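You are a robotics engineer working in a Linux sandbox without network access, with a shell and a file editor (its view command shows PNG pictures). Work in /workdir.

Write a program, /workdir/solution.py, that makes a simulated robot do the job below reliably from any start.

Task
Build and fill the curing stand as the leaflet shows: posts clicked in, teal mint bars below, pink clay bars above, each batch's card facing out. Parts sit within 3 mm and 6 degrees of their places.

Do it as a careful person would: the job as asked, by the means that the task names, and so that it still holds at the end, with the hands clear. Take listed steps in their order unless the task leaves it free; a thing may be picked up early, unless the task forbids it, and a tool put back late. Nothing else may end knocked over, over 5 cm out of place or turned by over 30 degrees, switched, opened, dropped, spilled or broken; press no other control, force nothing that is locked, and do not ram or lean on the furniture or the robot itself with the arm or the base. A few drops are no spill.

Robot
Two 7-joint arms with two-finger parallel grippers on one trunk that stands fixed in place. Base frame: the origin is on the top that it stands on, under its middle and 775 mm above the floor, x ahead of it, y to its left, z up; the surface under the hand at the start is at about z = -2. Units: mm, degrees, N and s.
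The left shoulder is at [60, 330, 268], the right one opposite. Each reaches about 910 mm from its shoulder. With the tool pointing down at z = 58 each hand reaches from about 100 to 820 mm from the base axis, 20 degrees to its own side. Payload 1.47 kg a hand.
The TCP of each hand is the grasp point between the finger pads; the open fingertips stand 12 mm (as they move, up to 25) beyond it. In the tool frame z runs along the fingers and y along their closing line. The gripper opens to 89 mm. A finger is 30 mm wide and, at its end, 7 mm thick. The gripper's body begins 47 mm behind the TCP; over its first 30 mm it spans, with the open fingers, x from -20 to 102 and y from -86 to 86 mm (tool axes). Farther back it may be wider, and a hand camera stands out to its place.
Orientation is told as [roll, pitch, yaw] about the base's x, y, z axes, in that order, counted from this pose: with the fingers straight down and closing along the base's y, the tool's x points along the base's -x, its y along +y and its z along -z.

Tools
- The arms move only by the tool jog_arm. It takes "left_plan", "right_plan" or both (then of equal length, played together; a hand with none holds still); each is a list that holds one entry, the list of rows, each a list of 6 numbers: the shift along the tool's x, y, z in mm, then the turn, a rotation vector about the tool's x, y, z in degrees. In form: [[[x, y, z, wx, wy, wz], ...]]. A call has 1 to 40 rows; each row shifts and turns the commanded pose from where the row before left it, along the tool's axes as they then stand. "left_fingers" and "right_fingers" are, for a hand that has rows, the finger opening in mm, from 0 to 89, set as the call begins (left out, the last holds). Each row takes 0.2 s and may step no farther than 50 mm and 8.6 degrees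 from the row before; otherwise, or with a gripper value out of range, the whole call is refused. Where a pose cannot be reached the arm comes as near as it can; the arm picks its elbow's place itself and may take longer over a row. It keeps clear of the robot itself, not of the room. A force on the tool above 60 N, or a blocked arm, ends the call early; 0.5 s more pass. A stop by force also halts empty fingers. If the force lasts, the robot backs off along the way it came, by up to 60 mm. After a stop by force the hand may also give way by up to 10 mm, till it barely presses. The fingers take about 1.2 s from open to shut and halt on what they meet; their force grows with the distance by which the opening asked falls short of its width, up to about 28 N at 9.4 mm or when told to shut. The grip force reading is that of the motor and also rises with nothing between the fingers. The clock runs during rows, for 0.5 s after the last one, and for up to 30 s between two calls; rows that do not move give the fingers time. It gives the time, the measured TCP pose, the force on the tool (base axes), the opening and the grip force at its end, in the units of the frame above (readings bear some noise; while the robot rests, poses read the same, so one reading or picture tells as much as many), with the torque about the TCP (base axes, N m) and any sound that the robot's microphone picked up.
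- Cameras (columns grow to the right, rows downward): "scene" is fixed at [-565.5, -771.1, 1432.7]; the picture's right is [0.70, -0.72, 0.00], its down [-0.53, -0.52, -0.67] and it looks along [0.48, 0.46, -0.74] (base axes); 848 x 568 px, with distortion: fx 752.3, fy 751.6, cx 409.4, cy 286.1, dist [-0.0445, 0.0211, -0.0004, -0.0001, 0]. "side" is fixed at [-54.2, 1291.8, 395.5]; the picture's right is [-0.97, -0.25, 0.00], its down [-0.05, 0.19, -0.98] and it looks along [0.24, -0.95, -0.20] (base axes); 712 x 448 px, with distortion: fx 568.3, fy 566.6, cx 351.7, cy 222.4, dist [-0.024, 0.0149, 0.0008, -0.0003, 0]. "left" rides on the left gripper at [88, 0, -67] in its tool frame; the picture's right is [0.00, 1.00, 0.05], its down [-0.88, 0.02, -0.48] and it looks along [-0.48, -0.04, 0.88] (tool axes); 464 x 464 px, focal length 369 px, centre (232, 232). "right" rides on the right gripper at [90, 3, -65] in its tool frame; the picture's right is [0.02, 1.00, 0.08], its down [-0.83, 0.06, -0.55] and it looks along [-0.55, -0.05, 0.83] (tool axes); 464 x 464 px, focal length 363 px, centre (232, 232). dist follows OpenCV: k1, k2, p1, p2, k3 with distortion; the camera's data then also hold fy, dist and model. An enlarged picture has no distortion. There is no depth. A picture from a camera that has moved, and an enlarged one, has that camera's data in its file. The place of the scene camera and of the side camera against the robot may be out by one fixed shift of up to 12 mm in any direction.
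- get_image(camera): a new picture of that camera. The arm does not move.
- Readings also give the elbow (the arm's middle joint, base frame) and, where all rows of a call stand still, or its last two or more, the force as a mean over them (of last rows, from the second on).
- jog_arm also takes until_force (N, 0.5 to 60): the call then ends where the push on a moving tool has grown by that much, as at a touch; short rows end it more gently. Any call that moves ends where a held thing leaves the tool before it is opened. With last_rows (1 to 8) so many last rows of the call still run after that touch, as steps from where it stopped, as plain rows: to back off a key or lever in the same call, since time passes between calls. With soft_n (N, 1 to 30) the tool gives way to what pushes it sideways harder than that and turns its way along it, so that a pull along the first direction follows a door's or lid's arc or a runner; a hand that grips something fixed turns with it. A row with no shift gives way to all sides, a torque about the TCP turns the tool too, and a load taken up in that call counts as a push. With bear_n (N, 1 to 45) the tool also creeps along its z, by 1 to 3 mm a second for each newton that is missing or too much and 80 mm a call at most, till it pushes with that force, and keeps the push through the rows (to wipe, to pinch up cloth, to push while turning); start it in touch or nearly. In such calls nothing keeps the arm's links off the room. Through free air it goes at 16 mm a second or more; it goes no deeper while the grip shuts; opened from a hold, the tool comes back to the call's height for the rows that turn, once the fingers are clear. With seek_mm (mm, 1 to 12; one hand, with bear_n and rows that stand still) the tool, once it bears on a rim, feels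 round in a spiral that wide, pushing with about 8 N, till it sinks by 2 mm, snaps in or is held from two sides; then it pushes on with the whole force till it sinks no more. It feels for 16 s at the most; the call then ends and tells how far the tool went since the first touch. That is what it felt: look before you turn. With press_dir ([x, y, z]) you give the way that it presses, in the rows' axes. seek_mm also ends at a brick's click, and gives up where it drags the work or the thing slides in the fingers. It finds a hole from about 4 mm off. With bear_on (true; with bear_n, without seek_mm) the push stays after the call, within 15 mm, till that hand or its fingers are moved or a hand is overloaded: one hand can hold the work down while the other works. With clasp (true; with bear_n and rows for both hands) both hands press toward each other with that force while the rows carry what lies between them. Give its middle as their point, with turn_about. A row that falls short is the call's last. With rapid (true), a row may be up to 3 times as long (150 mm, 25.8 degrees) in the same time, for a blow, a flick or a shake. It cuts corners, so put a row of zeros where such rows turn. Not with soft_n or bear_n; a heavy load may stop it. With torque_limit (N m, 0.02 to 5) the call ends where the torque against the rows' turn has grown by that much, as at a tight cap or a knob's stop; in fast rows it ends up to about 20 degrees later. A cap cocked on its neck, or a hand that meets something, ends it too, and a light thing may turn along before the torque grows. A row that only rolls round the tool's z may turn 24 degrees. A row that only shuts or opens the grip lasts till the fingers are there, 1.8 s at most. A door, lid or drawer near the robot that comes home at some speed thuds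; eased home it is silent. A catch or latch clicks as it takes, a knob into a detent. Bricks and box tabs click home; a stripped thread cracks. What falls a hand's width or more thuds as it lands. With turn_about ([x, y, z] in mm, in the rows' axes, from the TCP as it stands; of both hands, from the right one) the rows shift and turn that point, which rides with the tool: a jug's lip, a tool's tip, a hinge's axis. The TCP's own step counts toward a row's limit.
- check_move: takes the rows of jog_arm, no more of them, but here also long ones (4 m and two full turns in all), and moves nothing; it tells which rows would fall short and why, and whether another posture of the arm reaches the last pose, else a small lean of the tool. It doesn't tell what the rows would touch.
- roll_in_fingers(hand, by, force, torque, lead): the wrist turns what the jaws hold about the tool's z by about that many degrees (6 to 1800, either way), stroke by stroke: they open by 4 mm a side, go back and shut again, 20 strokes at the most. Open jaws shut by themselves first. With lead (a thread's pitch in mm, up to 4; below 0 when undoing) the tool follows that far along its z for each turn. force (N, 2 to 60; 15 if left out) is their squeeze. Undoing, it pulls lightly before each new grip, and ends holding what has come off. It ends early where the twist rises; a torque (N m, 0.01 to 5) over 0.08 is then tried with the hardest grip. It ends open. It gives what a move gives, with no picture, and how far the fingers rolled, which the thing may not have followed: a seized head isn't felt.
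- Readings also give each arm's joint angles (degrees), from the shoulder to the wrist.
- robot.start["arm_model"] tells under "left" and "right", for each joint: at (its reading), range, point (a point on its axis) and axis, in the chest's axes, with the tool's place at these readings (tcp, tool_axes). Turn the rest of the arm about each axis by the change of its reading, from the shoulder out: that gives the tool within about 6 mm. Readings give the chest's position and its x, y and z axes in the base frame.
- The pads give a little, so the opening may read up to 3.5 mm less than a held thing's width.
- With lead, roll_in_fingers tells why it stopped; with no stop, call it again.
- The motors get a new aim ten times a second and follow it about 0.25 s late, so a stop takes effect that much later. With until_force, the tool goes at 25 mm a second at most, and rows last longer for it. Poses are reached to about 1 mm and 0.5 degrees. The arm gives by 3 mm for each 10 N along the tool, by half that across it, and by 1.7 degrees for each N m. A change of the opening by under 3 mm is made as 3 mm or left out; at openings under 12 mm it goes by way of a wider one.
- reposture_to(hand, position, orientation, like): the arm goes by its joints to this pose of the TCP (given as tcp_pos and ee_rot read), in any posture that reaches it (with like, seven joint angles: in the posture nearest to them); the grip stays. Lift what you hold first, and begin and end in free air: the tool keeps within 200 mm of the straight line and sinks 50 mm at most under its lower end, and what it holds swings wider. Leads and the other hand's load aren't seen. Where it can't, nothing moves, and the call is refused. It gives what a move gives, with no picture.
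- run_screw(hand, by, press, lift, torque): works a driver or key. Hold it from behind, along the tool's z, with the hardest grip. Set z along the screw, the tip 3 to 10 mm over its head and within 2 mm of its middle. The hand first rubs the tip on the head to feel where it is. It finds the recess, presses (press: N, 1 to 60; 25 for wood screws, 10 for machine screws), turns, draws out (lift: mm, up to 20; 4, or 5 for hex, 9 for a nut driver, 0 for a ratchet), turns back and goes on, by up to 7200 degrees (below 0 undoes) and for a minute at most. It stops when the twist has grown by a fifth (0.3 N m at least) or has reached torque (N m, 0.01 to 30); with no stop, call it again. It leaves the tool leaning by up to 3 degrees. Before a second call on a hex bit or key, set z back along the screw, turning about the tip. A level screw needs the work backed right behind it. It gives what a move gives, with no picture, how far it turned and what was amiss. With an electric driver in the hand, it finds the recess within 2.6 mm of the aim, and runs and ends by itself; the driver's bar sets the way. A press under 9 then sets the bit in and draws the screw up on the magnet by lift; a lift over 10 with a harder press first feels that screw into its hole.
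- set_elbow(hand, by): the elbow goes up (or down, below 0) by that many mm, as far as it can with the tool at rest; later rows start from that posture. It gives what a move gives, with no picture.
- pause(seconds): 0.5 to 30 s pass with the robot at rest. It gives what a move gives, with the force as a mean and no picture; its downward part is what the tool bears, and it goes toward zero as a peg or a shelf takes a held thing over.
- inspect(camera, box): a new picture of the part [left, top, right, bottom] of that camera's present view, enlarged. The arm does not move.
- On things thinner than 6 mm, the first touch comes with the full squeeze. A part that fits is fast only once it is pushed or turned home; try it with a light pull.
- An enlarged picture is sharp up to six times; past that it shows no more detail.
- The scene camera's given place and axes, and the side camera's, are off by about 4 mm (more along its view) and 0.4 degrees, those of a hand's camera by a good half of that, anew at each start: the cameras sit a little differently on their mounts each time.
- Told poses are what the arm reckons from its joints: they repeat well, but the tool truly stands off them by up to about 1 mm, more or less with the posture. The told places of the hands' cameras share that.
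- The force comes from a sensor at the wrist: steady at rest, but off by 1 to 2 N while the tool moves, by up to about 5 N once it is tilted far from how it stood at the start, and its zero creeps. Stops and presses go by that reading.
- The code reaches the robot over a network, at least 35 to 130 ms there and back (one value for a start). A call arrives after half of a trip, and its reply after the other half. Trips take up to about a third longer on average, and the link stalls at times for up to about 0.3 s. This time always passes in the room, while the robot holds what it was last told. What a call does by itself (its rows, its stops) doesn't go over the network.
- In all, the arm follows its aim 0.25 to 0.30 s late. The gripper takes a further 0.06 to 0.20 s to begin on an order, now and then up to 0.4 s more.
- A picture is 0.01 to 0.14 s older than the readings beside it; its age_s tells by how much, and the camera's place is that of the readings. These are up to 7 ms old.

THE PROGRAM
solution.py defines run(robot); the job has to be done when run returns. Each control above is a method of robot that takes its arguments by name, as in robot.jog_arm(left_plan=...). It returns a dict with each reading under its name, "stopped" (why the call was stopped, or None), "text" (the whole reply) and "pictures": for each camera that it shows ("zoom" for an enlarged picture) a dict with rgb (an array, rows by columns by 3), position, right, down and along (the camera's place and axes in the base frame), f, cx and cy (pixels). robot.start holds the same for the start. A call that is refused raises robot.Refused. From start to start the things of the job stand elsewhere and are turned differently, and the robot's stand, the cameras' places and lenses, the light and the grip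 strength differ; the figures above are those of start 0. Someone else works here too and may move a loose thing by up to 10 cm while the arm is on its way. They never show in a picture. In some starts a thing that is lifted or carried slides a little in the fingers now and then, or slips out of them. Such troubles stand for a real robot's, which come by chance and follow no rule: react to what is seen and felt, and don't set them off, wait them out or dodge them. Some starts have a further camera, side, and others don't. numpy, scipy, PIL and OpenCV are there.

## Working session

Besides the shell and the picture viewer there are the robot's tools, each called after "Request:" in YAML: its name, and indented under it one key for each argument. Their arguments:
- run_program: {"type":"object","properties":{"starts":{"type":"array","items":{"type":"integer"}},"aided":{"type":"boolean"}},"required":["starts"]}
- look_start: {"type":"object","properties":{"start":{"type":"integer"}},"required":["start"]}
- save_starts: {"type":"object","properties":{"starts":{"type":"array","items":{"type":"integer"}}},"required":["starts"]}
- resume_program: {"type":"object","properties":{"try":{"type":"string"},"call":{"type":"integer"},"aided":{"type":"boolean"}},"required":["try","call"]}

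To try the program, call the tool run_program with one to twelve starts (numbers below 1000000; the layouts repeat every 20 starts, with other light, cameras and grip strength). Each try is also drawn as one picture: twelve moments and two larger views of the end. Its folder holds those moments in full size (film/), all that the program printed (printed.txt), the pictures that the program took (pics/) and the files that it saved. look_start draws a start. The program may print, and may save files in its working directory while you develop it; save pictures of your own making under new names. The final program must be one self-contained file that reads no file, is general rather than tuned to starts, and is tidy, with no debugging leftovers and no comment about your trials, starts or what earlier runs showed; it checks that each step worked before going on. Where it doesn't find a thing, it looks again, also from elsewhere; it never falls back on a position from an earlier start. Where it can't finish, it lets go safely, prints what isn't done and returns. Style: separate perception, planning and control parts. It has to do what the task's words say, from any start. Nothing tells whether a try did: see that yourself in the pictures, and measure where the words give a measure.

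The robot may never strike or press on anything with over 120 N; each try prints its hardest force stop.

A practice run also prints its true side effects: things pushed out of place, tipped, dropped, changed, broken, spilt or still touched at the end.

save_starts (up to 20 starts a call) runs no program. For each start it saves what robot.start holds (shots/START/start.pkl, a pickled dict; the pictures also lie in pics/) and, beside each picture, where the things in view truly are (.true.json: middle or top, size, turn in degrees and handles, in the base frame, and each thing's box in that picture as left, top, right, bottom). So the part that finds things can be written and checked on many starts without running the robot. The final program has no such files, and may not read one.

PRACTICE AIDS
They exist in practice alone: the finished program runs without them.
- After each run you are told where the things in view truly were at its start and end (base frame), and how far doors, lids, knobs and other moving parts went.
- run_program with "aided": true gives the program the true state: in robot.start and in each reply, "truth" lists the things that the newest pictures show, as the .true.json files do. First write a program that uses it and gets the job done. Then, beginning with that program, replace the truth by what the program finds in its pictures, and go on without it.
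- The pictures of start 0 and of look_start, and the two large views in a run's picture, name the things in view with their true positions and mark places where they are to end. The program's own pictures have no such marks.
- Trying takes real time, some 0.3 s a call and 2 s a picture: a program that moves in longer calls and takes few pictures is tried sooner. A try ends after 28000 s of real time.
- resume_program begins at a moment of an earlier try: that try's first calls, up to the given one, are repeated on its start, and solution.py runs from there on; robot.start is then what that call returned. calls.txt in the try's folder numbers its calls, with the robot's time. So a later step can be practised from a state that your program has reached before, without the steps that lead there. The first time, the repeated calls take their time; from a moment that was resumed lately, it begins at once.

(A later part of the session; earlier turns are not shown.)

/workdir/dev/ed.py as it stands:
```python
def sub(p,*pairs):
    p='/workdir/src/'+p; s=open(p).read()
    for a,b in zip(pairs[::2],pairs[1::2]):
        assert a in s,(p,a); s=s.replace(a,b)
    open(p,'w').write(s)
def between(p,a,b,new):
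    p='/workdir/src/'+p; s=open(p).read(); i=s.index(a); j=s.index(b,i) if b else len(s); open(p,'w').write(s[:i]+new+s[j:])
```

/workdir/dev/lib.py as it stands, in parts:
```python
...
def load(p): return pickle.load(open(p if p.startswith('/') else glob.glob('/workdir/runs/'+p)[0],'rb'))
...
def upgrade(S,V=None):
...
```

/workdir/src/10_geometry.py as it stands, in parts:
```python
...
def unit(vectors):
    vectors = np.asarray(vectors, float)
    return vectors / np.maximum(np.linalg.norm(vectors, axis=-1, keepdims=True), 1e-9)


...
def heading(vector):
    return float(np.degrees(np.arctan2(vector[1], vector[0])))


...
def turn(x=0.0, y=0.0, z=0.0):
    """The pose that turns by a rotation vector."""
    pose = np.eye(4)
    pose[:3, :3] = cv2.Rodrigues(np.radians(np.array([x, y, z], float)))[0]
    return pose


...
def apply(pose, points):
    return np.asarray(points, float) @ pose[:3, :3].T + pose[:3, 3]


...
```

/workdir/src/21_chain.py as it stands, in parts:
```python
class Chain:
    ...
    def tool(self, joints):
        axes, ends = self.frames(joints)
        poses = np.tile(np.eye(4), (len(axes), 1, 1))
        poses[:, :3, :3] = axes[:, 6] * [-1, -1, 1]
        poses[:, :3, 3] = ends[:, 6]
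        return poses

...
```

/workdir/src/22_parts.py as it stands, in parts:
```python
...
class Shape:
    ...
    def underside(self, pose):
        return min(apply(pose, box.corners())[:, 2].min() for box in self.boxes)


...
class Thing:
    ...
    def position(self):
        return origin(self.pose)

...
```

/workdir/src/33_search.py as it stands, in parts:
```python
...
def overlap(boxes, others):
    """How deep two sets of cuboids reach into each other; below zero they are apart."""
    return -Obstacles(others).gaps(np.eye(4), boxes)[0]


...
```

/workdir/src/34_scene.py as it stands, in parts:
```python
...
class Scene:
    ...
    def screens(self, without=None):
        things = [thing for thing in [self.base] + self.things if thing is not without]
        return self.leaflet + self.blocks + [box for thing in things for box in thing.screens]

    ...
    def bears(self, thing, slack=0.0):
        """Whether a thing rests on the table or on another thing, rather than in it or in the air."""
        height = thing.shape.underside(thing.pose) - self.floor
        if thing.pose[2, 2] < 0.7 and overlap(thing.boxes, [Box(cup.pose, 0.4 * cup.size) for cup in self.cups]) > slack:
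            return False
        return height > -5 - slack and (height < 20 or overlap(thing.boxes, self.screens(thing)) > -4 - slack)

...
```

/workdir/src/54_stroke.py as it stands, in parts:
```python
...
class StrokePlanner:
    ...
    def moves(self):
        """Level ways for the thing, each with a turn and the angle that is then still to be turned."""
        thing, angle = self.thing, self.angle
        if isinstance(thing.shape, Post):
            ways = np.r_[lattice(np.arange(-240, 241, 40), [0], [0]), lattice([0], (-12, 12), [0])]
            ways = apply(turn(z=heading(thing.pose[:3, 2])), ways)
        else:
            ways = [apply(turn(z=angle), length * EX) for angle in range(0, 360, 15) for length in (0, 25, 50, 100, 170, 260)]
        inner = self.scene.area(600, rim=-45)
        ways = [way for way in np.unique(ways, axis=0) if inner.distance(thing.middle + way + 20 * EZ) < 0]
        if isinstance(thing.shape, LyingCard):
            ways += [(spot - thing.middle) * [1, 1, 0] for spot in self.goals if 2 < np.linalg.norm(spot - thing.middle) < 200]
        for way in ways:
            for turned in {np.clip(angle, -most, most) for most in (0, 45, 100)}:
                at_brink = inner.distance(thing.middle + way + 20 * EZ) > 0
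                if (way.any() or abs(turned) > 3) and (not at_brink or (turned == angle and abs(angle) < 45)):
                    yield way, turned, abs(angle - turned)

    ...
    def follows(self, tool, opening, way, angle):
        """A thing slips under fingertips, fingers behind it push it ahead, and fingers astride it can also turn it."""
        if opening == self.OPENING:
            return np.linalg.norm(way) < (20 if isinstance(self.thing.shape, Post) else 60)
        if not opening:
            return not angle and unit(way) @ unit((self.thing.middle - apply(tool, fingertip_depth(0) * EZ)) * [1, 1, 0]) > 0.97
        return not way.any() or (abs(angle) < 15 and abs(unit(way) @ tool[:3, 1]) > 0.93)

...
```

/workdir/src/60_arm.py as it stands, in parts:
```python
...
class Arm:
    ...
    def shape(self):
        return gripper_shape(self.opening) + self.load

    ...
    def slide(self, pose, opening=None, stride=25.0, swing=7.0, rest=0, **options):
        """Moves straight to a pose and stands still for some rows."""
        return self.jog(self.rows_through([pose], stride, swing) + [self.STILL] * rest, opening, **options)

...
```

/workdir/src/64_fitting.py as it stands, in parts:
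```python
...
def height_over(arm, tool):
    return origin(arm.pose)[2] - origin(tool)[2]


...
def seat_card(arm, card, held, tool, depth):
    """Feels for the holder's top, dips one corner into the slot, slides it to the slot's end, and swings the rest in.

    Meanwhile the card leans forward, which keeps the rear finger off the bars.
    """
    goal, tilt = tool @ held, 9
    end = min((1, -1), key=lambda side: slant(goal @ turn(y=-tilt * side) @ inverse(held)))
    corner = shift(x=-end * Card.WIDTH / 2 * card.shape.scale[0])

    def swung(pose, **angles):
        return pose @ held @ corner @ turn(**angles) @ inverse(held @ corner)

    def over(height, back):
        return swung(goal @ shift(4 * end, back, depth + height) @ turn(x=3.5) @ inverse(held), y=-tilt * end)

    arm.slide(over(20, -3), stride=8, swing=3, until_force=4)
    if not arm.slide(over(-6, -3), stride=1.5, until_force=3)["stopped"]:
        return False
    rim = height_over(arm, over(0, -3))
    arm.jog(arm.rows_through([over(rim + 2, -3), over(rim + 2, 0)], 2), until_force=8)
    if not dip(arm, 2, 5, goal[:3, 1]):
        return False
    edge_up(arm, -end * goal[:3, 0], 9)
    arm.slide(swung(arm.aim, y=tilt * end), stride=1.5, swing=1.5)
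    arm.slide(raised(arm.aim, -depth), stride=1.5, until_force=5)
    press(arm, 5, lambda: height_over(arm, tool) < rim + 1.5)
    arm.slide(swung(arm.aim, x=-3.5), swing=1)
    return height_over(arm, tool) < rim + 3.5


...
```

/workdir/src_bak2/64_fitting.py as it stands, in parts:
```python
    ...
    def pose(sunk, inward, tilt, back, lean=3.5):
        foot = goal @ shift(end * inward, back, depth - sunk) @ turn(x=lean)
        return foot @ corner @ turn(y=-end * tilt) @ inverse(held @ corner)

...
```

```bash
cd /workdir && ls runs/048_start408 | head -80 | tr '\n' ' '; echo; sed -n 255,285p runs/048_start408/calls.txt | cut -c1-220; cat dev/t_case.py; cat dev/lib.py; cat dev/tail_log.py
```

```text
calls.txt f001.jpg f001.pkl f002.jpg f002.pkl f003.jpg f003.pkl f004.jpg f004.pkl f005.jpg f005.pkl f006.jpg f006.pkl f007.jpg f007.pkl f008.jpg f008.pkl f009.jpg f009.pkl f010.jpg f010.pkl f011.jpg f011.pkl f012.jpg f012.pkl f013.jpg f013.pkl f014.jpg f014.pkl f015.jpg f015.pkl f016.jpg f016.pkl f017.jpg f017.pkl f018.jpg f018.pkl f019.jpg f019.pkl f020.jpg f020.pkl f021.jpg f021.pkl f022.jpg f022.pkl f033.jpg f033.pkl f034.jpg f034.pkl f035.jpg f035.pkl f036.jpg f036.pkl f037.jpg f037.pkl f038.jpg f038.pkl f061.jpg f061.pkl f062.jpg f062.pkl f063.jpg f063.pkl f064.jpg f064.pkl f065.jpg f065.pkl f066.jpg f066.pkl f067.jpg f067.pkl f068.jpg f068.pkl f069.jpg f069.pkl f070.jpg f070.pkl f071.jpg f071.pkl f072.jpg 
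255 484.0 s reposture_to
256 486.1 s reposture_to
257 488.5 s jog_arm
258 488.7 s get_image
259 490.8 s jog_arm
260 495.2 s jog_arm
261 507.5 s jog_arm
262 509.8 s jog_arm
263 509.9 s get_image
264 525.7 s reposture_to
265 526.9 s reposture_to
266 527.9 s jog_arm
267 528.1 s get_image
268 530.2 s jog_arm
269 534.6 s jog_arm
270 541.7 s jog_arm
271 544.0 s jog_arm
272 544.2 s get_image
273 545.2 s reposture_to
274 548.1 s reposture_to
275 549.6 s jog_arm
276 549.8 s get_image
277 550.8 s reposture_to
278 553.4 s reposture_to
279 554.5 s jog_arm
280 554.6 s get_image
281 555.6 s reposture_to
282 558.0 s reposture_to
283 559.1 s jog_arm
284 559.2 s get_image
285 560.2 s reposture_to
exec(open('/workdir/dev/lib.py').read())
ims=[]
for c in sys.argv[1:]:
    S,V,around=load(c+'.pkl'); S=upgrade(S); n=len(S.things); m=S.missing()
    t=time.process_time()
    for tb in (False,True): S.find_missing(V,around,tb)
    new=S.things[n:]
    print(c,m,'->',S.missing(),'%.1fs'%(time.process_time()-t))
    for x in new: print('   ',x.name,step_between(S.base.pose,x.pose),'sup %.2f'%support(x,V,S.screens(x)),'misfit %.1f'%min([s.misfit(x) for s in S.seats(x.name)]+[99]))
    for v in (V+V)[:4]:
        im=overlay(v,new,1.2); c0=(v.project(around if around is not None else S.base.position)*1.2).astype(int); h=160
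        c0=np.clip(c0,h,556-h); ims.append(im[c0[1]-h:c0[1]+h,c0[0]-h:c0[0]+h])
sheet(ims,4)
import glob,pickle,sys,os,time
_skip=os.environ.get('SKIP','')
for _f in sorted(glob.glob('/workdir/src/*.py')):
    exec(compile(open(_f).read(),_f,'exec'))
np.set_printoptions(precision=2,suppress=True,linewidth=170)
def load_data(path):
    D=pickle.load(open(path,'rb')); mounts={}; V=[]
    for tag,hand,d in D['views']:
        v=View.__new__(View); v.__dict__.update(d); v.mount=mounts.setdefault(hand,Mount(d['mount'])) if hand else Mount(); v.tag=tag; v.hand=hand; V.append(v)
    D['views']=V; D['mounts']=mounts; D['start']=int(path.split('start')[1].split('/')[0]); return D
def data_paths():
    d={}
    for p in sorted(glob.glob('/workdir/runs/*/data.pkl')): d[int(p.split('start')[1].split('/')[0])]=p
    return dict(sorted(d.items()))
def sheet(ims,cols,name='v/a.png',sc=1.0):
    h,w=ims[0].shape[:2]; ims=[cv2.resize(i if i.ndim==3 else np.dstack([i]*3),(int(w*sc),int(h*sc)),interpolation=cv2.INTER_AREA if sc<1 else cv2.INTER_CUBIC) for i in ims]
    while len(ims)%cols: ims.append(ims[0]*0)
    cv2.imwrite('/workdir/'+name,np.vstack([np.hstack(ims[i:i+cols]) for i in range(0,len(ims),cols)])[:,:,::-1])
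def load_cal(s):
    D=load_data(data_paths()[s]); pose,scale,corr=pickle.load(open('/workdir/dev/cal.pkl','rb'))[s]
    for h in corr: D['mounts'][h].correction=corr[h]
    D['base']=Thing('base',Base(scale),'wood',pose); return D
def overlay(v,things,sc=1.0,boxes=()):
    im=cv2.resize(v.rgb,None,fx=sc,fy=sc,interpolation=cv2.INTER_CUBIC)
    for t in things:
        m=Matches(v,t,1.5)
        for q,a in zip((m.pixels+.5)*sc-.5,m.agreement()): cv2.circle(im,tuple((q*8).round().astype(int)),8,(255,255,0) if a>.5 else (255,0,255),-1,cv2.LINE_AA,3)
    for b in boxes:
        c=(v.project(b.corners())+.5)*sc-.5
        if abs(c).max()>5000: continue
        for i in range(8):
            for k in (1,2,4):
                if not i&k: cv2.line(im,tuple((c[i]*8).astype(int)),tuple((c[i|k]*8).astype(int)),(0,160,255),1,cv2.LINE_AA,3)
    return im
View.__setstate__ = lambda v, d: v.__dict__.update(d, likenesses={})
import types as _types
_m=_types.ModuleType('sol'); _m.__dict__.update(globals()); sys.modules['sol']=_m
def load(p): return pickle.load(open(p if p.startswith('/') else glob.glob('/workdir/runs/'+p)[0],'rb'))
_st=pickle.load(open('/workdir/shots/0/start.pkl','rb')); CHAINS={h:Chain(_st['arm_model'][h],np.array(_st['chest position'])) for h in HANDS}
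def upgrade(S,V=None):
    if not hasattr(S,'surroundings'):
        S.last_held={}; lo,hi=S.extent; S.table=Box.spanning(S.ground,(lo[0]+2.7,lo[1],-40),(hi[0]-2.7,hi[1],0)); (left,_),(right,back)=S.extent
        S.surroundings=[S.wall]+[Box.spanning(S.ground,(e+np.sign(e)*g,-900,-100),(3*e,back,t)) for e in (left,right) for g,t in ((42,-22),(270,160))]
        for n,b in zip(('mint card','clay card'),[b for b in S.clutter if b.size[0]>3*b.size[1] and b.size[2]<20]):
            S.last_held[n]=b.pose
            S.clutter.remove(b); S.fixtures+=[w.moved(b.pose@shift(z=-3*S.scale[2])) for w in WaitingCard(S.scale).block_walls]
        for n in S.missing():
            if 'card' in n: S.last_held.setdefault(n,S.base.pose)
    if not hasattr(S,'cups'): S.cups=[b for b in S.clutter if b.size[2]<30]; S.clutter=[b for b in S.clutter if b.size[2]>=30]
    if not isinstance(S.last_seen,dict): S.last_seen={n:S.last_seen for n in S.missing() if S.last_seen is not None}
    if not hasattr(S,'leaflet'): S.leaflet=S.fixtures[:1]; S.blocks=S.fixtures[1:]
    S.surroundings=[Box(b.pose,b.size-[14,0,.5]) if abs(b.size[2]-78)<.1 else b for b in S.surroundings]
    return S


import pickle, time, traceback, types, zlib, base64, sys as _sys
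np.set_printoptions(precision=1, suppress=True, linewidth=200)
_run = run
_S = {'n': 0, 'truth': [], 'calls': 0, 'log': [], 't': 0}
_m = types.ModuleType('sol'); _m.__dict__.update(globals()); _sys.modules['sol'] = _m
for _c in list(globals().values()):
    if isinstance(_c, type) and _c.__module__ == __name__: _c.__module__ = 'sol'
View.__getstate__ = lambda v: {k: x for k, x in v.__dict__.items() if k not in ('clear', 'smooth', 'likenesses')}
View.__setstate__ = lambda v, d: v.__dict__.update(d, likenesses={})
RESUME = None
def _overlay(v, things, screens=()):
    im = v.rgb.copy()
    for t in things:
        m = Matches(v, t, 1.5, screens)
        for q, a in zip(m.pixels, m.agreement()): cv2.circle(im, tuple((q*8).round().astype(int)), 8, (255,255,0) if a > .5 else (255,0,255), -1, cv2.LINE_AA, 3)
    return im
def upgrade(S,V=None):
    if not hasattr(S,'surroundings'):
        S.last_held={}; lo,hi=S.extent; S.table=Box.spanning(S.ground,(lo[0]+2.7,lo[1],-40),(hi[0]-2.7,hi[1],0)); (left,_),(right,back)=S.extent
        S.surroundings=[S.wall]+[Box.spanning(S.ground,(e+np.sign(e)*g,-900,-100),(3*e,back,t)) for e in (left,right) for g,t in ((42,-22),(270,160))]
        for n,b in zip(('mint card','clay card'),[b for b in S.clutter if b.size[0]>3*b.size[1] and b.size[2]<20]):
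            S.last_held[n]=b.pose
            S.clutter.remove(b); S.fixtures+=[w.moved(b.pose@shift(z=-3*S.scale[2])) for w in WaitingCard(S.scale).block_walls]
        for n in S.missing():
            if 'card' in n: S.last_held.setdefault(n,S.base.pose)
    if not hasattr(S,'cups'): S.cups=[b for b in S.clutter if b.size[2]<30]; S.clutter=[b for b in S.clutter if b.size[2]>=30]
    if not isinstance(S.last_seen,dict): S.last_seen={n:S.last_seen for n in S.missing() if S.last_seen is not None}
    if not hasattr(S,'leaflet'): S.leaflet=S.fixtures[:1]; S.blocks=S.fixtures[1:]
    S.surroundings=[Box(b.pose,b.size-[14,0,.5]) if abs(b.size[2]-78)<.1 else b for b in S.surroundings]
    return S

def run(robot):
    g = globals(); t0 = time.time()
    state = pickle.loads(zlib.decompress(base64.b64decode(RESUME))) if RESUME else None
    if state:
        for k, v in state['start'].items(): robot.start.setdefault(k, v)
        _S['calls'] = state['call']
    for n in ('get_image', 'inspect', 'jog_arm', 'reposture_to', 'pause', 'check_move', 'set_elbow'):
        def w(f, n=n):
            def h(**k):
                try: r = f(**k)
                except robot.Refused as e:
                    _S['log'].append((_S['calls'], n, k, str(e)))
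                    print('   REFUSED', n, _S['calls'], str(e)[:200]); raise
                _S['calls'] += 1
                _S['log'].append((_S['calls'], n, k, {a: b for a, b in r.items() if a != 'pictures'}))
                if 'truth' in r and n in ('get_image', 'inspect'): _S['truth'] = r['truth']
                if 'time' in r: _S['t'] = r['time']
                hd = [l for l in r['text'].split('\n') if l.startswith('heard')]
                if hd or (r.get('stopped') and 'as much as was asked' not in r['stopped']): print('   !!', n, _S['calls'], '' if 'as much as' in str(r.get('stopped')) else r.get('stopped'), hd)
                if 'seek_mm' in k: print('   seek', [l for l in r['text'].split('\n') if not l.startswith(('left', 'right', 'time', 'chest'))])
                return r
            return h
        setattr(robot, n, w(getattr(robot, n)))
    bf = g['best_fit']; fih = g['fit_in_hand']
    def fit_in_hand(thing, view, screens, pads):
        f = fih(thing, view, screens, pads)
        return report(support(f, [view], screens), f, thing, [view], screens, None, pads)[1]
    g['fit_in_hand'] = fit_in_hand
    def best_fit(thing, views, screens, *a):
        return report(*bf(thing, views, screens, *a), thing, views, screens, *a)
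    def report(r, f, thing, views, screens, *a):
        who = _sys._getframe(2).f_code.co_name
        if who in ('confirm', 'check_hold'):
            who2 = _sys._getframe(3).f_code.co_name; e = ''
            tt = [x for x in _S['truth'] if thing.name.replace(' bar', ' soap') in x['name'] and 'centre' in x]
            if tt and len(views) == 1 and thing.name != 'post':
                c = apply(f.pose, np.array({'upper shelf': [0,-8,10.5], 'post': [0,0,-40.5]}.get(f.name, [0,0,21*('card' in f.name)]))*f.shape.scale)
                x = min(tt, key=lambda x: np.linalg.norm(c-x['centre'])); e = 'err %s tilt %s' % (c-x['centre'], x['tilt'])
            _S['n'] += 1
            print('   fit%d' % _S['n'], who2, thing.name, len(views), '%.2f' % r, step_between(thing.pose, f.pose), e)
            if len(views) == 1 and who2 != 'update':
                cv2.imwrite('f%03d.jpg' % _S['n'], _overlay(views[0], [f], screens)[:, :, ::-1])
                pickle.dump((views, thing, screens, a), open('f%03d.pkl' % _S['n'], 'wb'))
        return r, f
    g['best_fit'] = best_fit
    sty = g['staying']
    def staying(thing, views, screens):
        r = sty(thing, views, screens); f = _sys._getframe(1)
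        if f.f_code.co_name == 'is_between_fingers': print('   close', thing.name, '%.2f' % r, 'needed %.2f' % f.f_locals['needed'], 'LOW' * int(r <= f.f_locals['needed']))
        return r
    g['staying'] = staying
    prs = g['press']
    def press(arm, force, done):
        n = len(_S['log']); prs(arm, force, done)
        F = np.array([r[arm.hand + '_force'] for _, _, _, r in _S['log'][n:]])
        print('   press', len(F), 'Fz %.0f side %.0f' % (F[:, 2].max(), np.linalg.norm(F[:, :2], axis=1).max()), done())
    g['press'] = press
    ft = g['fit']
    def fit(thing, views, spread, *a, **k):
        f = ft(thing, views, spread, *a, **k)
        if spread is ARM_ERROR: print('   rack', step_between(thing.pose, f.pose), '%.2f' % support(f, views, a[-1]))
        return f
    g['fit'] = fit
    def wrapm(cls, n, before=None, after=None):
        f = getattr(cls, n)
        def h(self, *a, **k):
            if before: before(self, *a, **k)
            r = f(self, *a, **k)
            if after: after(self, r, *a, **k)
            return r
        setattr(cls, n, h)
    wrapm(Transfer, 'take', lambda s, *a, **k: print('TAKE', s.thing.name, s.arm.hand, s.thing.position.round(), 'w%.0f slant %.0f cost %.1f' % (s.width, slant(s.picking.reach.tool), s.picking.cost), 'call', _S['calls'], 't', _S['t'], 'real %.0f' % (time.time()-t0)))
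    drw = g['draw']
    def draw(pilot, st, needed):
        t = st.thing; print('DRAW', t.name, st.hand, t.middle, '>', t.at(st.goal).middle, 'turn %.0f slant %.0f' % (wrap(heading(st.goal[:3,0])-heading(t.pose[:3,0])), slant(st.reach.tool)), 'call', _S['calls'], 't', _S['t']); drw(pilot, st, needed)
    g['draw'] = draw
    def snap(job, *a, **k):
        pickle.dump(dict(scene=job.scene, busy=job.busy_hand, call=_S['calls'], mounts=[a.mount.correction for a in job.rig.arms], joints=[a.joints for a in job.rig.arms],
                         start={k: v for k, v in robot.start.items() if k in ('arm_model', 'chest position')}), open('state%04d.pkl' % _S['calls'], 'wb'))
    wrapm(Job, 'step', snap)
    def sl(s, r, pose, *a, **k):
        if 'until_force' in k and r['stopped']: print('   touch', _sys._getframe(2).f_code.co_name, 'rest', (origin(s.pose)-origin(pose)), 'F', s.force, 'w', s.opening)
        elif not s.is_at(pose, 2.5) and 'bear_n' not in k and _sys._getframe(2).f_code.co_name != 'press': print('   OFF', _sys._getframe(2).f_code.co_name, _S['calls'], step_between(pose, s.pose), s.joints, s.force)
    wrapm(Arm, 'slide', None, sl)
    def rt(s, r, start, goal, shape, *a):
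        if r is None or len(r) > 3:
            _S['n'] += 1; print('   ROUTE r%03d' % _S['n'], r and len(r), start, goal); pickle.dump((s, start, goal, shape), open('r%03d.pkl' % _S['n'], 'wb'))
    wrapm(Space, 'route', None, rt)
    wrapm(Trouble, '__init__', lambda s, *a: print('   TROUBLE', _S['calls'], *a))
    for k, f in list(SEATING.items()):
        def h(arm, thing, held, tool, depth, *a, f=f):
            r = f(arm, thing, held, tool, depth, *a); print('   seat', r, step_between(tool, arm.pose), 'F', arm.force); return r
        SEATING[k] = h
    def fb(s, views, around=None, tumbled=False):
        if not tumbled and _S.get('sv'):
            _S['n'] += 1; print('  saved s%03d' % _S['n']); pickle.dump((s, views, around), open('s%03d.pkl' % _S['n'], 'wb'))
        elif not tumbled: pickle.dump((s, views, around), open('survey.pkl', 'wb'))
        _S['sv'] = 1
    wrapm(Scene, 'find_missing', fb, lambda s, r, views, around=None, tumbled=False: print('  searched', len(views), around, tumbled, 'missing', s.missing()))
    wrapm(Lookout, 'get_to_know', None, lambda s, sc: print('SCENE', sc.scale.round(3).tolist(), sc.base.position, [step_between(np.eye(4), a.mount.correction) for a in s.rig.arms], len(sc.clutter), 'real %.0f' % (time.time()-t0)))
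    if state:
        def known(s):
            for arm, c in zip(s.rig.arms, state['mounts']): arm.mount.correction = c
            _S['sv'] = 1; s.pilot.adopt(upgrade(state['scene'])); return state['scene']
        Lookout.get_to_know = known
    try: g.get('experiment', _run)(robot)
    except Exception: traceback.print_exc(file=_sys.stdout)
    if _S['truth']:
        tt = {}
        for _, n, _, r in _S['log'][-40:]:
            for x in (r.get('truth') or [] if not isinstance(r, str) else []): tt[x['name']] = x
        for x in robot.get_image(camera='scene').get('truth') or []: tt[x['name']] = x
        print('TILTS', [(k, x['tilt']) for k, x in tt.items()])
    pickle.dump(_S['log'], open('log.pkl', 'wb'))
    print(' ' * 3000)
```

```bash
cd /workdir && cat src/60_arm.py src/62_pilot.py
```

```text
# ======================================================================================
# Control: arms and cameras
# ======================================================================================

class Trouble(Exception):
    """A step did not work out; the job looks again and goes on."""


class Slip(Exception):
    """A held thing has left the fingers."""


class Rig:
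    """The robot and its latest readings."""

    def __init__(self, robot):
        self.robot = robot
        self.readings, self.clicked = dict(robot.start), False
        self.arms = [Arm(self, hand) for hand in HANDS]

    def call(self, control, **arguments):
        reply = getattr(self.robot, control)(**arguments)
        self.readings.update(reply)
        self.clicked |= any(line.startswith("heard") and ("snap" in line or "click" in line)
                            for line in reply["text"].splitlines())
        return reply

    def arm(self, hand):
        return self.arms[HANDS.index(hand)]

    def other(self, arm):
        return self.arms[1 - self.arms.index(arm)]

    def balls(self, looking=None):
        """Balls that cover the robot, but for the hand that looks."""
        bodies = [arm.chain.body(arm.joints)[:len(ARM_BALLS) if arm is looking else None] for arm in self.arms]
        return np.concatenate(bodies + [MAST_BALLS])


class Arm:
    """One arm with its gripper and camera."""
    STILL = [0.0] * 6

    def __init__(self, rig, hand):
        self.rig, self.hand = rig, hand
        start = rig.robot.start
        self.chain = Chain(start["arm_model"][hand], np.array(start["chest position"]))
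        picture = rig.robot.get_image(camera=hand)["pictures"][hand]
        self.mount = Mount(inverse(self.pose) @ camera_pose(picture))
        self.focal, self.centre = picture["f"], np.array([picture["cx"], picture["cy"]])
        self.picture_size = np.array(picture["rgb"].shape[1::-1])
        self.aim, self.load, self.least_opening = self.pose, [], 0.0
        self.shunned, self.visited = [], []

    def reading(self, name):
        return np.array(self.rig.readings[f"{self.hand}_{name}"], float)

    @property
    def pose(self):
        pose = shift(*self.reading("tcp_pos"))
        pose[:3, :3] = Rotation.from_euler("xyz", self.reading("ee_rot"), degrees=True).as_matrix()
        return pose @ TOOL_DOWN

    @property
    def joints(self):
        return self.reading("joint angles")

    @property
    def opening(self):
        return float(self.reading("width"))

    @property
    def force(self):
        return self.reading("force")

    @property
    def shape(self):
        return gripper_shape(self.opening) + self.load

    def call(self, control, **arguments):
        """Gives the robot an order for this arm, and notices if its load is gone afterwards."""
        reply = self.rig.call(control, **arguments)
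        if self.load and ("left the tool" in (reply["stopped"] or "") or self.opening < self.least_opening):
            self.aim, self.load = self.pose, []
            raise Slip
        return reply

    def jog(self, rows, opening=None, **options):
        """Plays the rows, in several calls if need be, and returns the last reply."""
        if opening is not None:
            options[f"{self.hand}_fingers"] = float(np.clip(opening, 0, FULL_OPENING))
        for first in range(0, len(rows), 40):
            options[f"{self.hand}_plan"] = [np.array(rows[first:first + 40], float).tolist()]
            reply = self.call("jog_arm", **options)
            if reply["stopped"]:
                break
        start = self.aim
        for row in rows:
            self.aim = self.aim @ nudge(row)
        if reply["stopped"]:
            way = origin(self.aim) - origin(start)
            self.aim = blend(start, self.aim, (origin(self.pose) - origin(start)) @ way / (way @ way + 1e-6))
        give = 1.5 if reply["stopped"] else 6.0 + np.linalg.norm(self.force)
        if "bear_n" in options or "soft_n" in options or not self.is_at(self.aim, give):
            self.aim = self.pose
        return reply

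    def is_at(self, pose, within):
        return abs(step_between(pose, self.pose)).max() < within

    def rows_through(self, poses, stride=25.0, swing=7.0):
        """Rows from the commanded pose through the given ones, none longer than stride and swing."""
        rows = []
        for start, end in zip([self.aim] + poses, poses):
            step = step_between(start, end)
            count = 1 + int(max(np.linalg.norm(step[:3]) / stride, np.linalg.norm(step[3:]) / swing))
            marks = [blend(start, end, share) for share in np.linspace(0, 1, count + 1)]
            rows += [step_between(a, b) for a, b in zip(marks, marks[1:])]
        return rows

    def slide(self, pose, opening=None, stride=25.0, swing=7.0, rest=0, **options):
        """Moves straight to a pose and stands still for some rows."""
        return self.jog(self.rows_through([pose], stride, swing) + [self.STILL] * rest, opening, **options)

    def touch(self, pose):
        """Comes down to a pose and tells whether the fingertips met something there."""
        self.slide(raised(pose, 25), stride=12, rest=1)
        return bool(self.slide(raised(pose, -10), stride=1.5, until_force=3)["stopped"])

    def back_off(self, distance, gently):
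        """Rises away from a grip, slowly over the first part of the way."""
        rows = self.rows_through([backed_off(self.aim, gently)], 7)
        return self.jog(rows + self.rows_through([backed_off(self.aim, distance - gently)]) + [self.STILL])

    def trim(self, pose, points, within):
        """Shifts sideways until the points that ride on the tool are where the pose puts them."""
        for _ in range(6):
            error = (apply(self.pose, points) - apply(pose, points)).mean(0) * [1, 1, 0]
            if np.linalg.norm(error) < within:
                break
            aim = shift(*-0.5 * error) @ self.aim
            self.jog(self.rows_through([raised(aim, 1.5), aim]))

    def set_fingers(self, opening):
        return self.jog([self.STILL] * 2, opening)

    def reposture(self, joints):
        """Goes to a posture by the joints. Returns the reply, or None if the robot declines."""
        pose = self.chain.tool(joints)[0]
        angles = Rotation.from_matrix((pose @ TOOL_DOWN)[:3, :3]).as_euler("xyz", degrees=True)
        try:
            reply = self.call("reposture_to", hand=self.hand, position=origin(pose).tolist(),
                              orientation=angles.tolist(), like=joints.tolist())
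        except self.rig.robot.Refused:
            return None
        self.aim = pose if not reply["stopped"] and self.is_at(pose, 6.0) else self.pose
        return reply

    def follow(self, poses):
        """Leads the tool through the poses if the robot says that it can, and tells whether it arrived."""
        rows = self.rows_through(list(poses))[:40]
        if "fall short" not in self.rig.robot.check_move(**{f"{self.hand}_plan": [np.array(rows).tolist()]})["text"]:
            self.jog(rows)
        return self.is_at(poses[-1], 4.0)

    def picture(self, points=None):
        """A picture from the hand, enlarged around the given points if there are any."""
        if points is None:
            return self.rig.robot.get_image(camera=self.hand)["pictures"][self.hand]
        local = apply(inverse(self.pose @ self.mount.pose), points)
        pixels = local[:, :2] / np.maximum(local[:, 2:], 10) * self.focal + self.centre
        low, high = np.clip([pixels.min(0), pixels.max(0)], 0, self.picture_size)
        half = np.clip((high - low).max() / 2, self.picture_size.min() / 11, self.picture_size.min() / 2)
        middle = np.clip((low + high) / 2, half, self.picture_size - half)
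        box = [int(edge) for edge in np.r_[middle - half, middle + half]]
        return self.rig.robot.inspect(camera=self.hand, box=box)["pictures"]["zoom"]

    def view(self, points=None):
        return View(self.picture(points), self.rig.balls(self), self.mount, self.opening)

    def fingertip_views(self):
        """Enlarged pictures of each fingertip at two openings, each with the fingers that it shows."""
        pairs = []
        for opening in (30.0, FULL_OPENING):
            self.set_fingers(opening)
            for side in (1, -1):
                tip = [0, side * (opening / 2 + 3), fingertip_depth(opening) - 8]
                view = View(self.picture(apply(self.pose, tip + 20 * BALL_POINTS)), [], self.mount)
                pairs.append((view, Thing("fingers", Fingertips(self.opening), "", view.tool)))
        return pairs


class Pilot:
    """Moves one arm at a time through free space, with the other one parked."""

    def __init__(self, rig):
        self.rig = rig
        self.scene = self.planner = None

    def adopt(self, scene):
        arms = self.rig.arms
        self.scene = scene
        self.planner = Planner(scene, {arm.hand: arm.chain for arm in arms}, {arm.hand: arm.shunned for arm in arms})

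    def space(self, arm):
        other = self.rig.other(arm)
        obstacles = self.scene.obstacles() if self.scene else UNSEEN_ROOM
        return Space(arm.chain, obstacles, other.chain.body(other.joints), arm.load, arm.shunned)

    def travel(self, arm, posture):
        """Takes the arm to a posture. One that it cannot get to is shunned from then on."""
        for _ in range(2):
            there = abs(posture - arm.joints).max() < 1
            route = [] if there else self.space(arm).route(arm.joints, posture, arm.shape, arm.visited[-8:])
            halt = posture if route is None else next((joints for joints in route if not self.swing(arm, joints)), None)
            if halt is None:
                arm.visited += route
                return
            arm.shunned.append(halt)
        raise Trouble(f"the {arm.hand} arm found no free way")

    def swing(self, arm, joints, halvings=2):
        """Turns all joints evenly and tells whether that worked. A way that bows far or is declined is gone in parts."""
        tools = arm.chain.tool(even_turn(arm.joints, joints))
        path = tools[:, :3, 3]
        chord = np.linspace(path[0], path[-1], len(path))
        if np.linalg.norm(path - chord, axis=1).max() < 170 and path[:, 2].min() > chord[:, 2].min() - 35:
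            reply = arm.reposture(joints)
            if reply is not None:
                return not reply["stopped"]
            if not halvings:
                return arm.follow(tools[1:])
            halvings -= 1
        return all(self.swing(arm, part, halvings) for part in ((arm.joints + joints) / 2, joints))

    def park(self, arm):
        self.travel(arm, self.planner.parked[arm.hand])

    def hover(self, arm, reach, opening):
        self.park(self.rig.other(arm))
        self.travel(arm, reach.posture)
        arm.set_fingers(opening)

    def face(self, arm, target, distance, angles):
        """Turns the hand's camera on a target from one of several directions, each a heading and a slant."""
        space, sight, options = self.space(arm), unit([0, -0.15, 1]), []
        along = arm.mount.pose[:3, :3] @ sight
        for yaw, lean in angles:
            pose = tool_pose([0, 0, 0], yaw, heading([along[2], -along[0]]) - lean)
            pose = shift(*target - apply(pose @ arm.mount.pose, distance * sight)) @ pose
            if space.obstacles.gaps(pose, arm.shape)[0] > 15:
                posture, cost = space.posture([pose], arm.joints)
                if cost < 6:
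                    in_the_way = arm.chain.obstructs(posture, origin(pose @ arm.mount.pose), target)
                    options.append((cost + abs(lean - angles[0][1]) / 10 + 8 * in_the_way, posture))
        for _, posture in sorted(options, key=lambda option: option[0])[:3]:
            with suppress(Trouble):
                self.travel(arm, posture)
                arm.set_fingers(FULL_OPENING)
                return True
        return False


UNSEEN_ROOM = Obstacles([Box.spanning(np.eye(4), (-1500, -1500, -40), (1500, 1500, 180))])
FROM_ABOVE = list(itertools.product(range(0, 360, 45), (0, 22)))


class Lookout:
    """Takes the pictures from which the scene is known."""
    SURVEY_SPOTS = np.array([(170, -270, 0), (170, 20, 0), (380, 200, 0), (480, 40, 0), (450, -250, 0)], float)

    def __init__(self, pilot):
        self.pilot, self.rig = pilot, pilot.rig
        self.sides = dict(zip(self.rig.arms, (-1, 1)))
        self.not_found = {}

    def get_to_know(self):
        base, views = self.measure_base()
        scene = Scene(base)
        scene.survey(views)
        self.pilot.adopt(scene)
        return scene

    def measure_base(self):
        """Finds and measures the base and corrects the cameras on it. Gives the base and views of the whole table."""
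        base, views = self.find_base()
        self.pilot.adopt(Scene(base))
        fingertips = [pair for arm in self.rig.arms for pair in arm.fingertip_views()]
        wide, close = views + self.survey_views(), []
        for turned in (0, 35, -35):
            base = find_base(wide) or base
            self.pilot.adopt(Scene(base))
            for arm in self.rig.arms:
                arm.mount.correction = np.eye(4)
                self.study_base(arm, turned, wide, close)
            measured = calibrate(calibrate(base, wide, fingertips, (10, 6, 3)), wide + close, fingertips, (3, 1.5, 1))
            if all(is_borne_out(measured, [view for view in close if view.mount is arm.mount]) for arm in self.rig.arms):
                return measured, wide
        raise Trouble("the base could not be measured")

    def find_base(self):
        """Looks over the table until the whole base has been in sight. Gives its rough place, and the views."""
        base, views = None, []
        for ahead, aside, yaw in ((400, 130, 25), (330, 300, 0), (480, 200, 45)):
            for arm, side in self.sides.items():
                if self.pilot.face(arm, np.array([ahead, -side * aside, 0]), 600, [(side * yaw, 16)]):
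                    views.append(arm.view())
            base = find_base(views) or base
            if base and len(views) > 1 and any(in_sight(base, view, []) > 0.9 for view in views):
                break
        if base is None:
            raise Trouble("the base is not in sight")
        return base, views

    def study_base(self, arm, turned, wide, close):
        """Adds views of the whole base and of both of its ends from several sides."""
        ground = self.pilot.scene.ground
        self.pilot.park(self.rig.other(arm))
        for around, lean in ((20, 25), (90, 30), (160, 0), (90, -20)):
            yaw = heading(ground[:3, 1]) + self.sides[arm] * around + turned
            if self.pilot.face(arm, apply(ground, 20 * EZ), 410, [(yaw + extra, lean) for extra in (0, 20, -20)]):
                wide.append(arm.view())
                close += [arm.view(apply(ground, [end, 0, 20]) + 60 * BALL_POINTS) for end in (-150, 150)]

    def survey_views(self, scatter=0.0):
        views = []
        for arm, side in self.sides.items():
            self.pilot.park(self.rig.other(arm))
            for spot in self.SURVEY_SPOTS * [side, 1, 1]:
                target = apply(self.pilot.scene.ground, spot + CHANCE.uniform(-scatter, scatter, 3) * [1, 1, 0])
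                if self.pilot.face(arm, target, 520, FROM_ABOVE):
                    views.append(arm.view())
        return views

    def views_around(self, point):
        """Views of a place from up to four sides."""
        views, first = [], CHANCE.uniform(0, 90)
        for arm in sorted(self.rig.arms, key=lambda arm: abs(np.linalg.norm((point - arm.chain.shoulder)[:2]) - 380)):
            for yaw in first + np.arange(0, 360, 90) if len(views) < 3 else []:
                with suppress(Trouble):
                    self.pilot.park(self.rig.other(arm))
                if self.pilot.face(arm, point, 430, [(yaw, 20), (yaw + 180, -20), (yaw + 30, 12)]):
                    views.append(arm.view())
        return views

    def look_around(self, point):
        scene = self.pilot.scene
        point = np.r_[point[:2], scene.floor + 40]
        self.update(self.views_around(point), point)

    def find_missing(self, needed):
        """Looks for what is newly missing or needed now: where it was last seen, and then all over the table."""
        scene = self.pilot.scene

        def sought():
            return [name for name, count in scene.missing().items() if name == needed or count > self.not_found.get(name, 0)]

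        for name in sought():
            if name in scene.last_seen and name in sought():
                self.look_around(scene.last_seen[name])
        if sought():
            self.update(self.survey_views(scatter=70), None)
        self.not_found = scene.missing()

    def update(self, views, around):
        scene = self.pilot.scene
        for thing in list(scene.things):
            if around is None or np.linalg.norm((thing.position - around)[:2]) < 200:
                scene.confirm(thing, views)
        for tumbled in (False, True) if views else ():
            scene.find_missing(views, around, tumbled)
```

```bash
cd /workdir && for d in runs/04[028]_start* runs/037_start*; do grep -A12 "TAKE .* card" $d/printed.txt | grep "touch seat_card" | head -8 | awk -v d=$d '{printf "%s ", $0} END {print ""}' | sed 's/touch seat_card rest//g; s/F \[[^]]*\]//g; s/  */ /g' | cut -c1-160; done; ls runs/*/s0*.pkl runs/*/s1*.pkl 2>/dev/null | wc -l; cat dev/t_surveys.py; ls dev
```

```text
 [ 0. -0.2 6.5] w 1.6 [-0. -0.5 5.1] w 1.6 [-0.1 0.4 6.6] w 1.6 [-0.2 -0.5 5.2] w 1.6 
 [-0.3 -0.1 6.4] w 2.0 [ 0. -0.2 5.1] w 2.0 [0.1 0. 5.2] w 2.0 [-0. -0.1 5.2] w 2.0 

 [-0. -0.3 6. ] w 2.1 [ 0.3 -0. 5.5] w 2.1 [0.1 0.4 6.6] w 2.1 [0.1 0.5 5.3] w 2.1 

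 [ 0.5 -0.2 6.3] w 1.9 [ 0.2 -0.5 5.2] w 1.9 [0.4 0.2 6.6] w 1.9 [0.2 1. 5.2] w 1.9 
 [0.1 0.2 5.7] w 2.0 [0.3 0.1 5. ] w 2.0 [0.2 0.5 6.5] w 2.0 [ 0.4 -0.1 5. ] w 2.0 
 [-0.2 -0.1 6.2] w 1.9 [-0.7 0.3 5.1] w 1.9 [0.8 0.2 5.9] w 1.9 [-0.1 0.3 5.2] w 1.9 

 [0.1 0.7 6.4] w 2.0 [0.1 0.4 4.9] w 2.0 [-0.1 -0.7 5.7] w 2.0 [ 0.2 -0.2 4.7] w 2.0 


 [ 0.2 -0.5 7.4] w 1.9 [-0.1 -0.3 5.2] w 1.9 [-0.1 -0.1 6. ] w 1.9 [0.1 0.1 5.1] w 1.9 
 [ 0.5 -0. 6. ] w 1.9 [0.4 0.6 5.3] w 1.9 [ 0.7 -0.5 5.9] w 1.9 [0.5 0.2 5.1] w 1.9 
 [0.6 1. 5. ] w 1.9 [ 0.2 -0.5 4.8] w 1.9 [-0.1 0.3 5.5] w 1.9 [-0.2 -0. 4.8] w 1.9 
 [0.1 0.1 6.4] w 2.0 [0.2 0.2 4.9] w 2.0 [-0.1 0. 6.5] w 2.0 [-0.1 -0.3 4.9] w 2.0 
 [ 0.2 -0.3 7.3] w 2.0 [-0.1 0.2 5.2] w 2.0 [ 0.5 -0.4 7.3] w 2.0 [ 0.2 -0.6 5.4] w 2.0 
 [-0.2 0.2 6.8] w 2.0 [ 0.1 -0.1 5.1] w 2.0 [0.2 0.4 5.8] w 2.0 [0. 0.5 4.9] w 2.0 
 [0.3 0.2 6. ] w 1.9 [ 0.3 -0.1 5.2] w 1.9 [ 0. -0.1 6.2] w 1.9 [0.1 0.2 5.4] w 1.9 
 [0.3 0.5 6.6] w 2.0 [0.5 0.5 5.1] w 2.0 [0.2 0.2 6.3] w 2.0 [0.1 0.7 5.2] w 2.0 
 [0. 0. 6.3] w 1.6 [0.1 0.1 4.8] w 1.6 [-0.1 0.5 5.7] w 1.6 [-0.2 1. 4.8] w 1.6 
 [-0.3 0.6 6.1] w 2.0 [-0.1 -0. 5.3] w 2.0 [0.5 0.4 6.5] w 2.0 [0.1 0.7 5.3] w 2.0 
 [0.2 0.2 5.7] w 1.6 [0.4 0.6 5.1] w 1.6 [-0.1 0.4 5.6] w 1.6 [-0.1 0. 5.2] w 1.6 
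 [-0.2 0.6 6.3] w 1.7 [0.1 0.5 4.9] w 1.7 [0.1 0.2 5.4] w 1.7 [-0.1 0.2 5.5] w 1.7 
 [ 0.6 -0.5 6.3] w 2.0 [0.3 0.2 7.9] w 2.0 [-0.2 -0.1 6.4] w 2.0 [-0. 0. 5.2] w 2.0 
 [ 0.6 -0.1 26.7] w 1.9 [ 0.8 -2.5 5.6] w 1.9 [-0.2 -0.4 4.7] w 1.9 [-0.1 -0.5 5.2] w 1.9 
 [ 0.1 -0.7 6. ] w 1.9 [ 0.4 -0.7 5.3] w 1.9 [-0.2 -0.5 5.9] w 1.9 [ 0.1 -0.6 5.5] w 1.9 
 [0.2 0.1 6. ] w 1.9 [-0.1 0.5 5.5] w 1.9 [ 0.2 -0.2 5.2] w 1.9 
 [-0.4 0.1 7.1] w 1.9 [0.1 0.6 4.9] w 1.9 [0.1 0.5 6.1] w 1.9 [0.2 0.3 5.5] w 1.9 
 [-0.3 -0.3 5.9] w 2.0 [-0.2 -0. 5. ] w 2.0 [0.3 0.3 6.7] w 2.0 [0.5 0.2 5.2] w 2.0 
 [-0.2 0.2 6.6] w 1.6 [-0.2 -0.2 5.1] w 1.6 [-0.4 -0.5 5.9] w 1.6 [0.4 0.2 5.1] w 1.6 
 [-0.3 -0.2 6.6] w 1.7 [-0. -0.1 4.5] w 1.7 [0.1 0. 5.9] w 1.7 [0. 0.4 5.5] w 1.7 
 [-0.1 0.1 6. ] w 1.9 [-0.3 0.3 5.2] w 1.9 [ 0.5 -0.1 6.7] w 1.9 [-0.2 -0.3 5.1] w 1.9 
 [ 0.4 -0.4 7. ] w 1.9 [-0. 0.2 5. ] w 1.9 [0.1 0.3 6.6] w 1.9 [0.1 0.1 5.2] w 1.9 
 [-0.2 -0. 5.8] w 2.0 [ 0.3 -0.5 5.1] w 2.0 [0.4 0.3 6.1] w 2.0 [ 0.4 -0.1 5. ] w 2.0 
 [-0.2 0.3 5.9] w 1.9 [0.2 0.5 5.9] w 1.9 [0.3 0.3 6.3] w 1.9 [0.2 0.6 5.1] w 1.9 
498
exec(open('/workdir/dev/lib.py').read())
fs={int(f.split("start")[1].split("/")[0]):f for f in sorted(glob.glob("/workdir/runs/%s*/survey.pkl"%(sys.argv[2] if len(sys.argv)>2 else "")))}
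part=int(sys.argv[1])
for i,(s,f) in enumerate(sorted(fs.items())):
    if i%2!=part: continue
    try: S,V,a=load(f)
    except Exception as e: print(s,'load',e); continue
    upgrade(S); S.last_held={}; t0=time.time(); S.find_missing(V); m=S.missing(); S.find_missing(V,tumbled=True)
    print(s,f[14:28],m,S.missing(),'%.0fs'%(time.time()-t0), 'min support %.2f'%min(support(t,V,S.screens(t)) for t in S.things),flush=True)
armfit.py
ba0.py
base0.py
cal.pkl
dims.py
dims2.py
ed.py
kin0.py
lib.py
mini.py
mont.py
o1.py
ortho0.py
phys_head.py
prof.py
replay.py
scene0.pkl
scene1.pkl
scene10.pkl
scene11.pkl
scene12.pkl
scene13.pkl
scene14.pkl
scene15.pkl
scene16.pkl
scene17.pkl
scene18.pkl
scene19.pkl
scene2.pkl
scene3.pkl
scene34.pkl
scene4.pkl
scene5.pkl
scene6.pkl
scene7.pkl
scene8.pkl
scene9.pkl
showlog.py
slips.py
smoke.py
sum.py
t_205.py
t_base.py
t_cal2.py
t_cal3.py
t_cal4.py
t_case.py
t_drop.py
t_drop0.py
t_edge.py
t_edge2.py
t_hold.py
t_hold2.py
t_leaf.py
t_leaf2.py
t_mem.py
t_miss.py
t_next.py
t_plan.py
t_post.py
t_posts.py
t_rc.py
t_ref.py
t_remove.py
t_rm2.py
t_roll.py
t_scene.py
t_search.py
t_shelfhold.py
t_stroke.py
t_surveys.py
t_top.py
t_topple.py
t_why.py
t_why2.py
tail_data.py
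tail_log.py
tail_phys.py
tail_phys2.py
unused.py
v_cards.py
v_jars.py
views0.pkl
x_card.py
x_drag.py
x_drop.py
x_flip.py
x_flip2.py
x_nobars.py
x_over.py
x_push.py
x_refuse.py
x_scoop.py
x_slips.py
```

```bash
cd /workdir && cat > dev/t_bears.py <<'E'
exec(open('/workdir/dev/lib.py').read())
seen=set()
for f in sorted(glob.glob('/workdir/runs/0[2-5]*/state*.pkl')):
    try: S=upgrade(load(f)['scene'])
    except Exception as e: continue
    for t in S.things:
        if t in S.seated: continue
        h=t.shape.underside(t.pose)-S.floor
        k=(f.split('/')[3],t.name,tuple(t.position.round()))
        if h>6 and k not in seen:
            seen.add(k)
            o=overlap(t.boxes,S.screens(t)); oc=overlap(t.boxes,S.cups) if S.cups else -99
            if o<-3: print(f[14:],t.name,'h %.1f gap %.1f cup gap %.1f'%(h,-o,-oc),flush=True)
E
time python3 dev/t_bears.py
```

```text
020_start17/state0094.pkl post h 6.3 gap 30.0 cup gap -11.5
025_start13/state0126.pkl post h 7.1 gap 30.0 cup gap -10.6
037_start104/state0313.pkl post h 6.0 gap 30.0 cup gap -9.5
038_start47/state0089.pkl post h 6.5 gap 30.0 cup gap -9.4
038_start47/state0383.pkl post h 7.1 gap 30.0 cup gap -8.8
041_start209/state0093.pkl post h 6.2 gap 30.0 cup gap -10.5
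042_start318/state0093.pkl post h 6.2 gap 30.0 cup gap -10.1
042_start319/state0094.pkl post h 6.1 gap 30.0 cup gap -11.2
048_start400/state0094.pkl post h 6.2 gap 27.9 cup gap -10.1
real	0m3.476s
user	0m1.796s
sys	0m0.179s
```

```bash
cd /workdir && python3 - <<'E'
exec(open('/workdir/dev/ed.py').read())
sub('34_scene.py', "        return height > -5 - slack and (height < 20 or overlap(thing.boxes, self.screens(thing)) > -4 - slack)",
 "        return height > -5 - slack and (height < 11 + slack or overlap(thing.boxes, self.screens(thing) + self.cups) > -4 - slack)")
sub('64_fitting.py', """    if not arm.slide(over(-6, -3), stride=1.5, until_force=3)["stopped"]:
        return False
    rim = height_over(arm, over(0, -3))
""", """    arm.slide(over(-6, -3), stride=1.5, until_force=3)
    rim = height_over(arm, over(0, -3))
    if not -5 < rim < 10:
        return False
""")
sub('54_stroke.py', "            ways = [apply(turn(z=angle), length * EX) for angle in range(0, 360, 15) for length in (0, 25, 50, 100, 170, 260)]",
"""            headings = heading(min(thing.pose[:3, :3].T, key=lambda axis: abs(axis[2]))) + np.arange(0, 360, 15)
            ways = [apply(turn(z=angle), length * EX) for angle in headings for length in (0, 25, 50, 100, 170, 260)]""",
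"abs(unit(way) @ tool[:3, 1]) > 0.93)", "abs(unit(way) @ apply(turn(z=angle / 2), tool[:3, 1])) > 0.99)")
E
awk 'length>130 {print FILENAME": "FNR}' src/*.py; python3 dev/t_case.py 048_start408/s039 048_start408/s058 048_start408/s059; ls runs/048_start408/state*|tr '\n' ' '; grep -n "DRAW\|TROUBLE\|saved\|searched" runs/048_start408/printed.txt
```

```text
048_start408/s039 {'mint card': 1} -> {'mint card': 1} 6.6s
048_start408/s058 {'mint card': 1} -> {'mint card': 1} 89.8s
048_start408/s059 {'mint card': 1} -> {} 3.0s
    mint card [-611.44 -144.3    19.43   67.57   69.53  -67.66] sup 0.88 misfit 99.0
runs/048_start408/state0095.pkl runs/048_start408/state0114.pkl runs/048_start408/state0137.pkl runs/048_start408/state0154.pkl runs/048_start408/state0171.pkl runs/048_start408/state0189.pkl runs/048_start408/state0207.pkl runs/048_start408/state0224.pkl runs/048_start408/state0251.pkl runs/048_start408/state0263.pkl runs/048_start408/state0272.pkl runs/048_start408/state0323.pkl runs/048_start408/state0385.pkl runs/048_start408/state0414.pkl runs/048_start408/state0442.pkl runs/048_start408/state0472.pkl runs/048_start408/state0520.pkl runs/048_start408/state0568.pkl runs/048_start408/state0587.pkl runs/048_start408/state0652.pkl runs/048_start408/state0671.pkl runs/048_start408/state0689.pkl runs/048_start408/state0711.pkl runs/048_start408/state0729.pkl runs/048_start408/state0748.pkl runs/048_start408/state0767.pkl runs/048_start408/state0785.pkl 1:  searched 19 None False missing {'clay bar': 1}
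2:  searched 19 None True missing {}
61:   TROUBLE 224 the mint card slipped out of the fingers
70:  saved s032
71:  searched 4 [396.   17.6  30.3] False missing {'mint card': 1}
72:  searched 4 [396.   17.6  30.3] True missing {}
73:DRAW mint card right [351.2 102.7  -7.3] > [351.2 272.7  -8.6] turn 5 slant 0 call 240 t 409.1
77:DRAW mint card left [358.2 272.   -8.2] > [291.  523.1  -8.6] turn 0 slant 0 call 251 t 460.3
81:DRAW mint card left [299.4 522.   -8.2] > [277.8 654.9  -8.6] turn 9 slant 0 call 263 t 509.8
85:  saved s039
86:  searched 4 [298.6 655.4  30.3] False missing {'mint card': 1}
87:  searched 4 [298.6 655.4  30.3] True missing {'mint card': 1}
106:  saved s058
107:  searched 10 None False missing {'mint card': 1}
108:  searched 10 None True missing {'mint card': 1}
109:   TROUBLE 323 a mint card is nowhere to be seen
111:  saved s059
112:  searched 4 [298.6 655.4  30.3] False missing {'mint card': 1}
113:  searched 4 [298.6 655.4  30.3] True missing {}
179:  saved s088
180:  searched 4 [448.3  17.4  30.3] False missing {}
181:  searched 4 [448.3  17.4  30.3] True missing {}
204:  saved s103
205:  searched 4 [448.3  17.4  30.3] False missing {}
206:  searched 4 [448.3  17.4  30.3] True missing {}
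232:  saved s117
233:  searched 4 [448.3  17.4  30.3] False missing {}
234:  searched 4 [448.3  17.4  30.3] True missing {}
309:  saved s151
310:  searched 4 [448.3  17.4  30.3] False missing {}
311:  searched 4 [448.3  17.4  30.3] True missing {}
```

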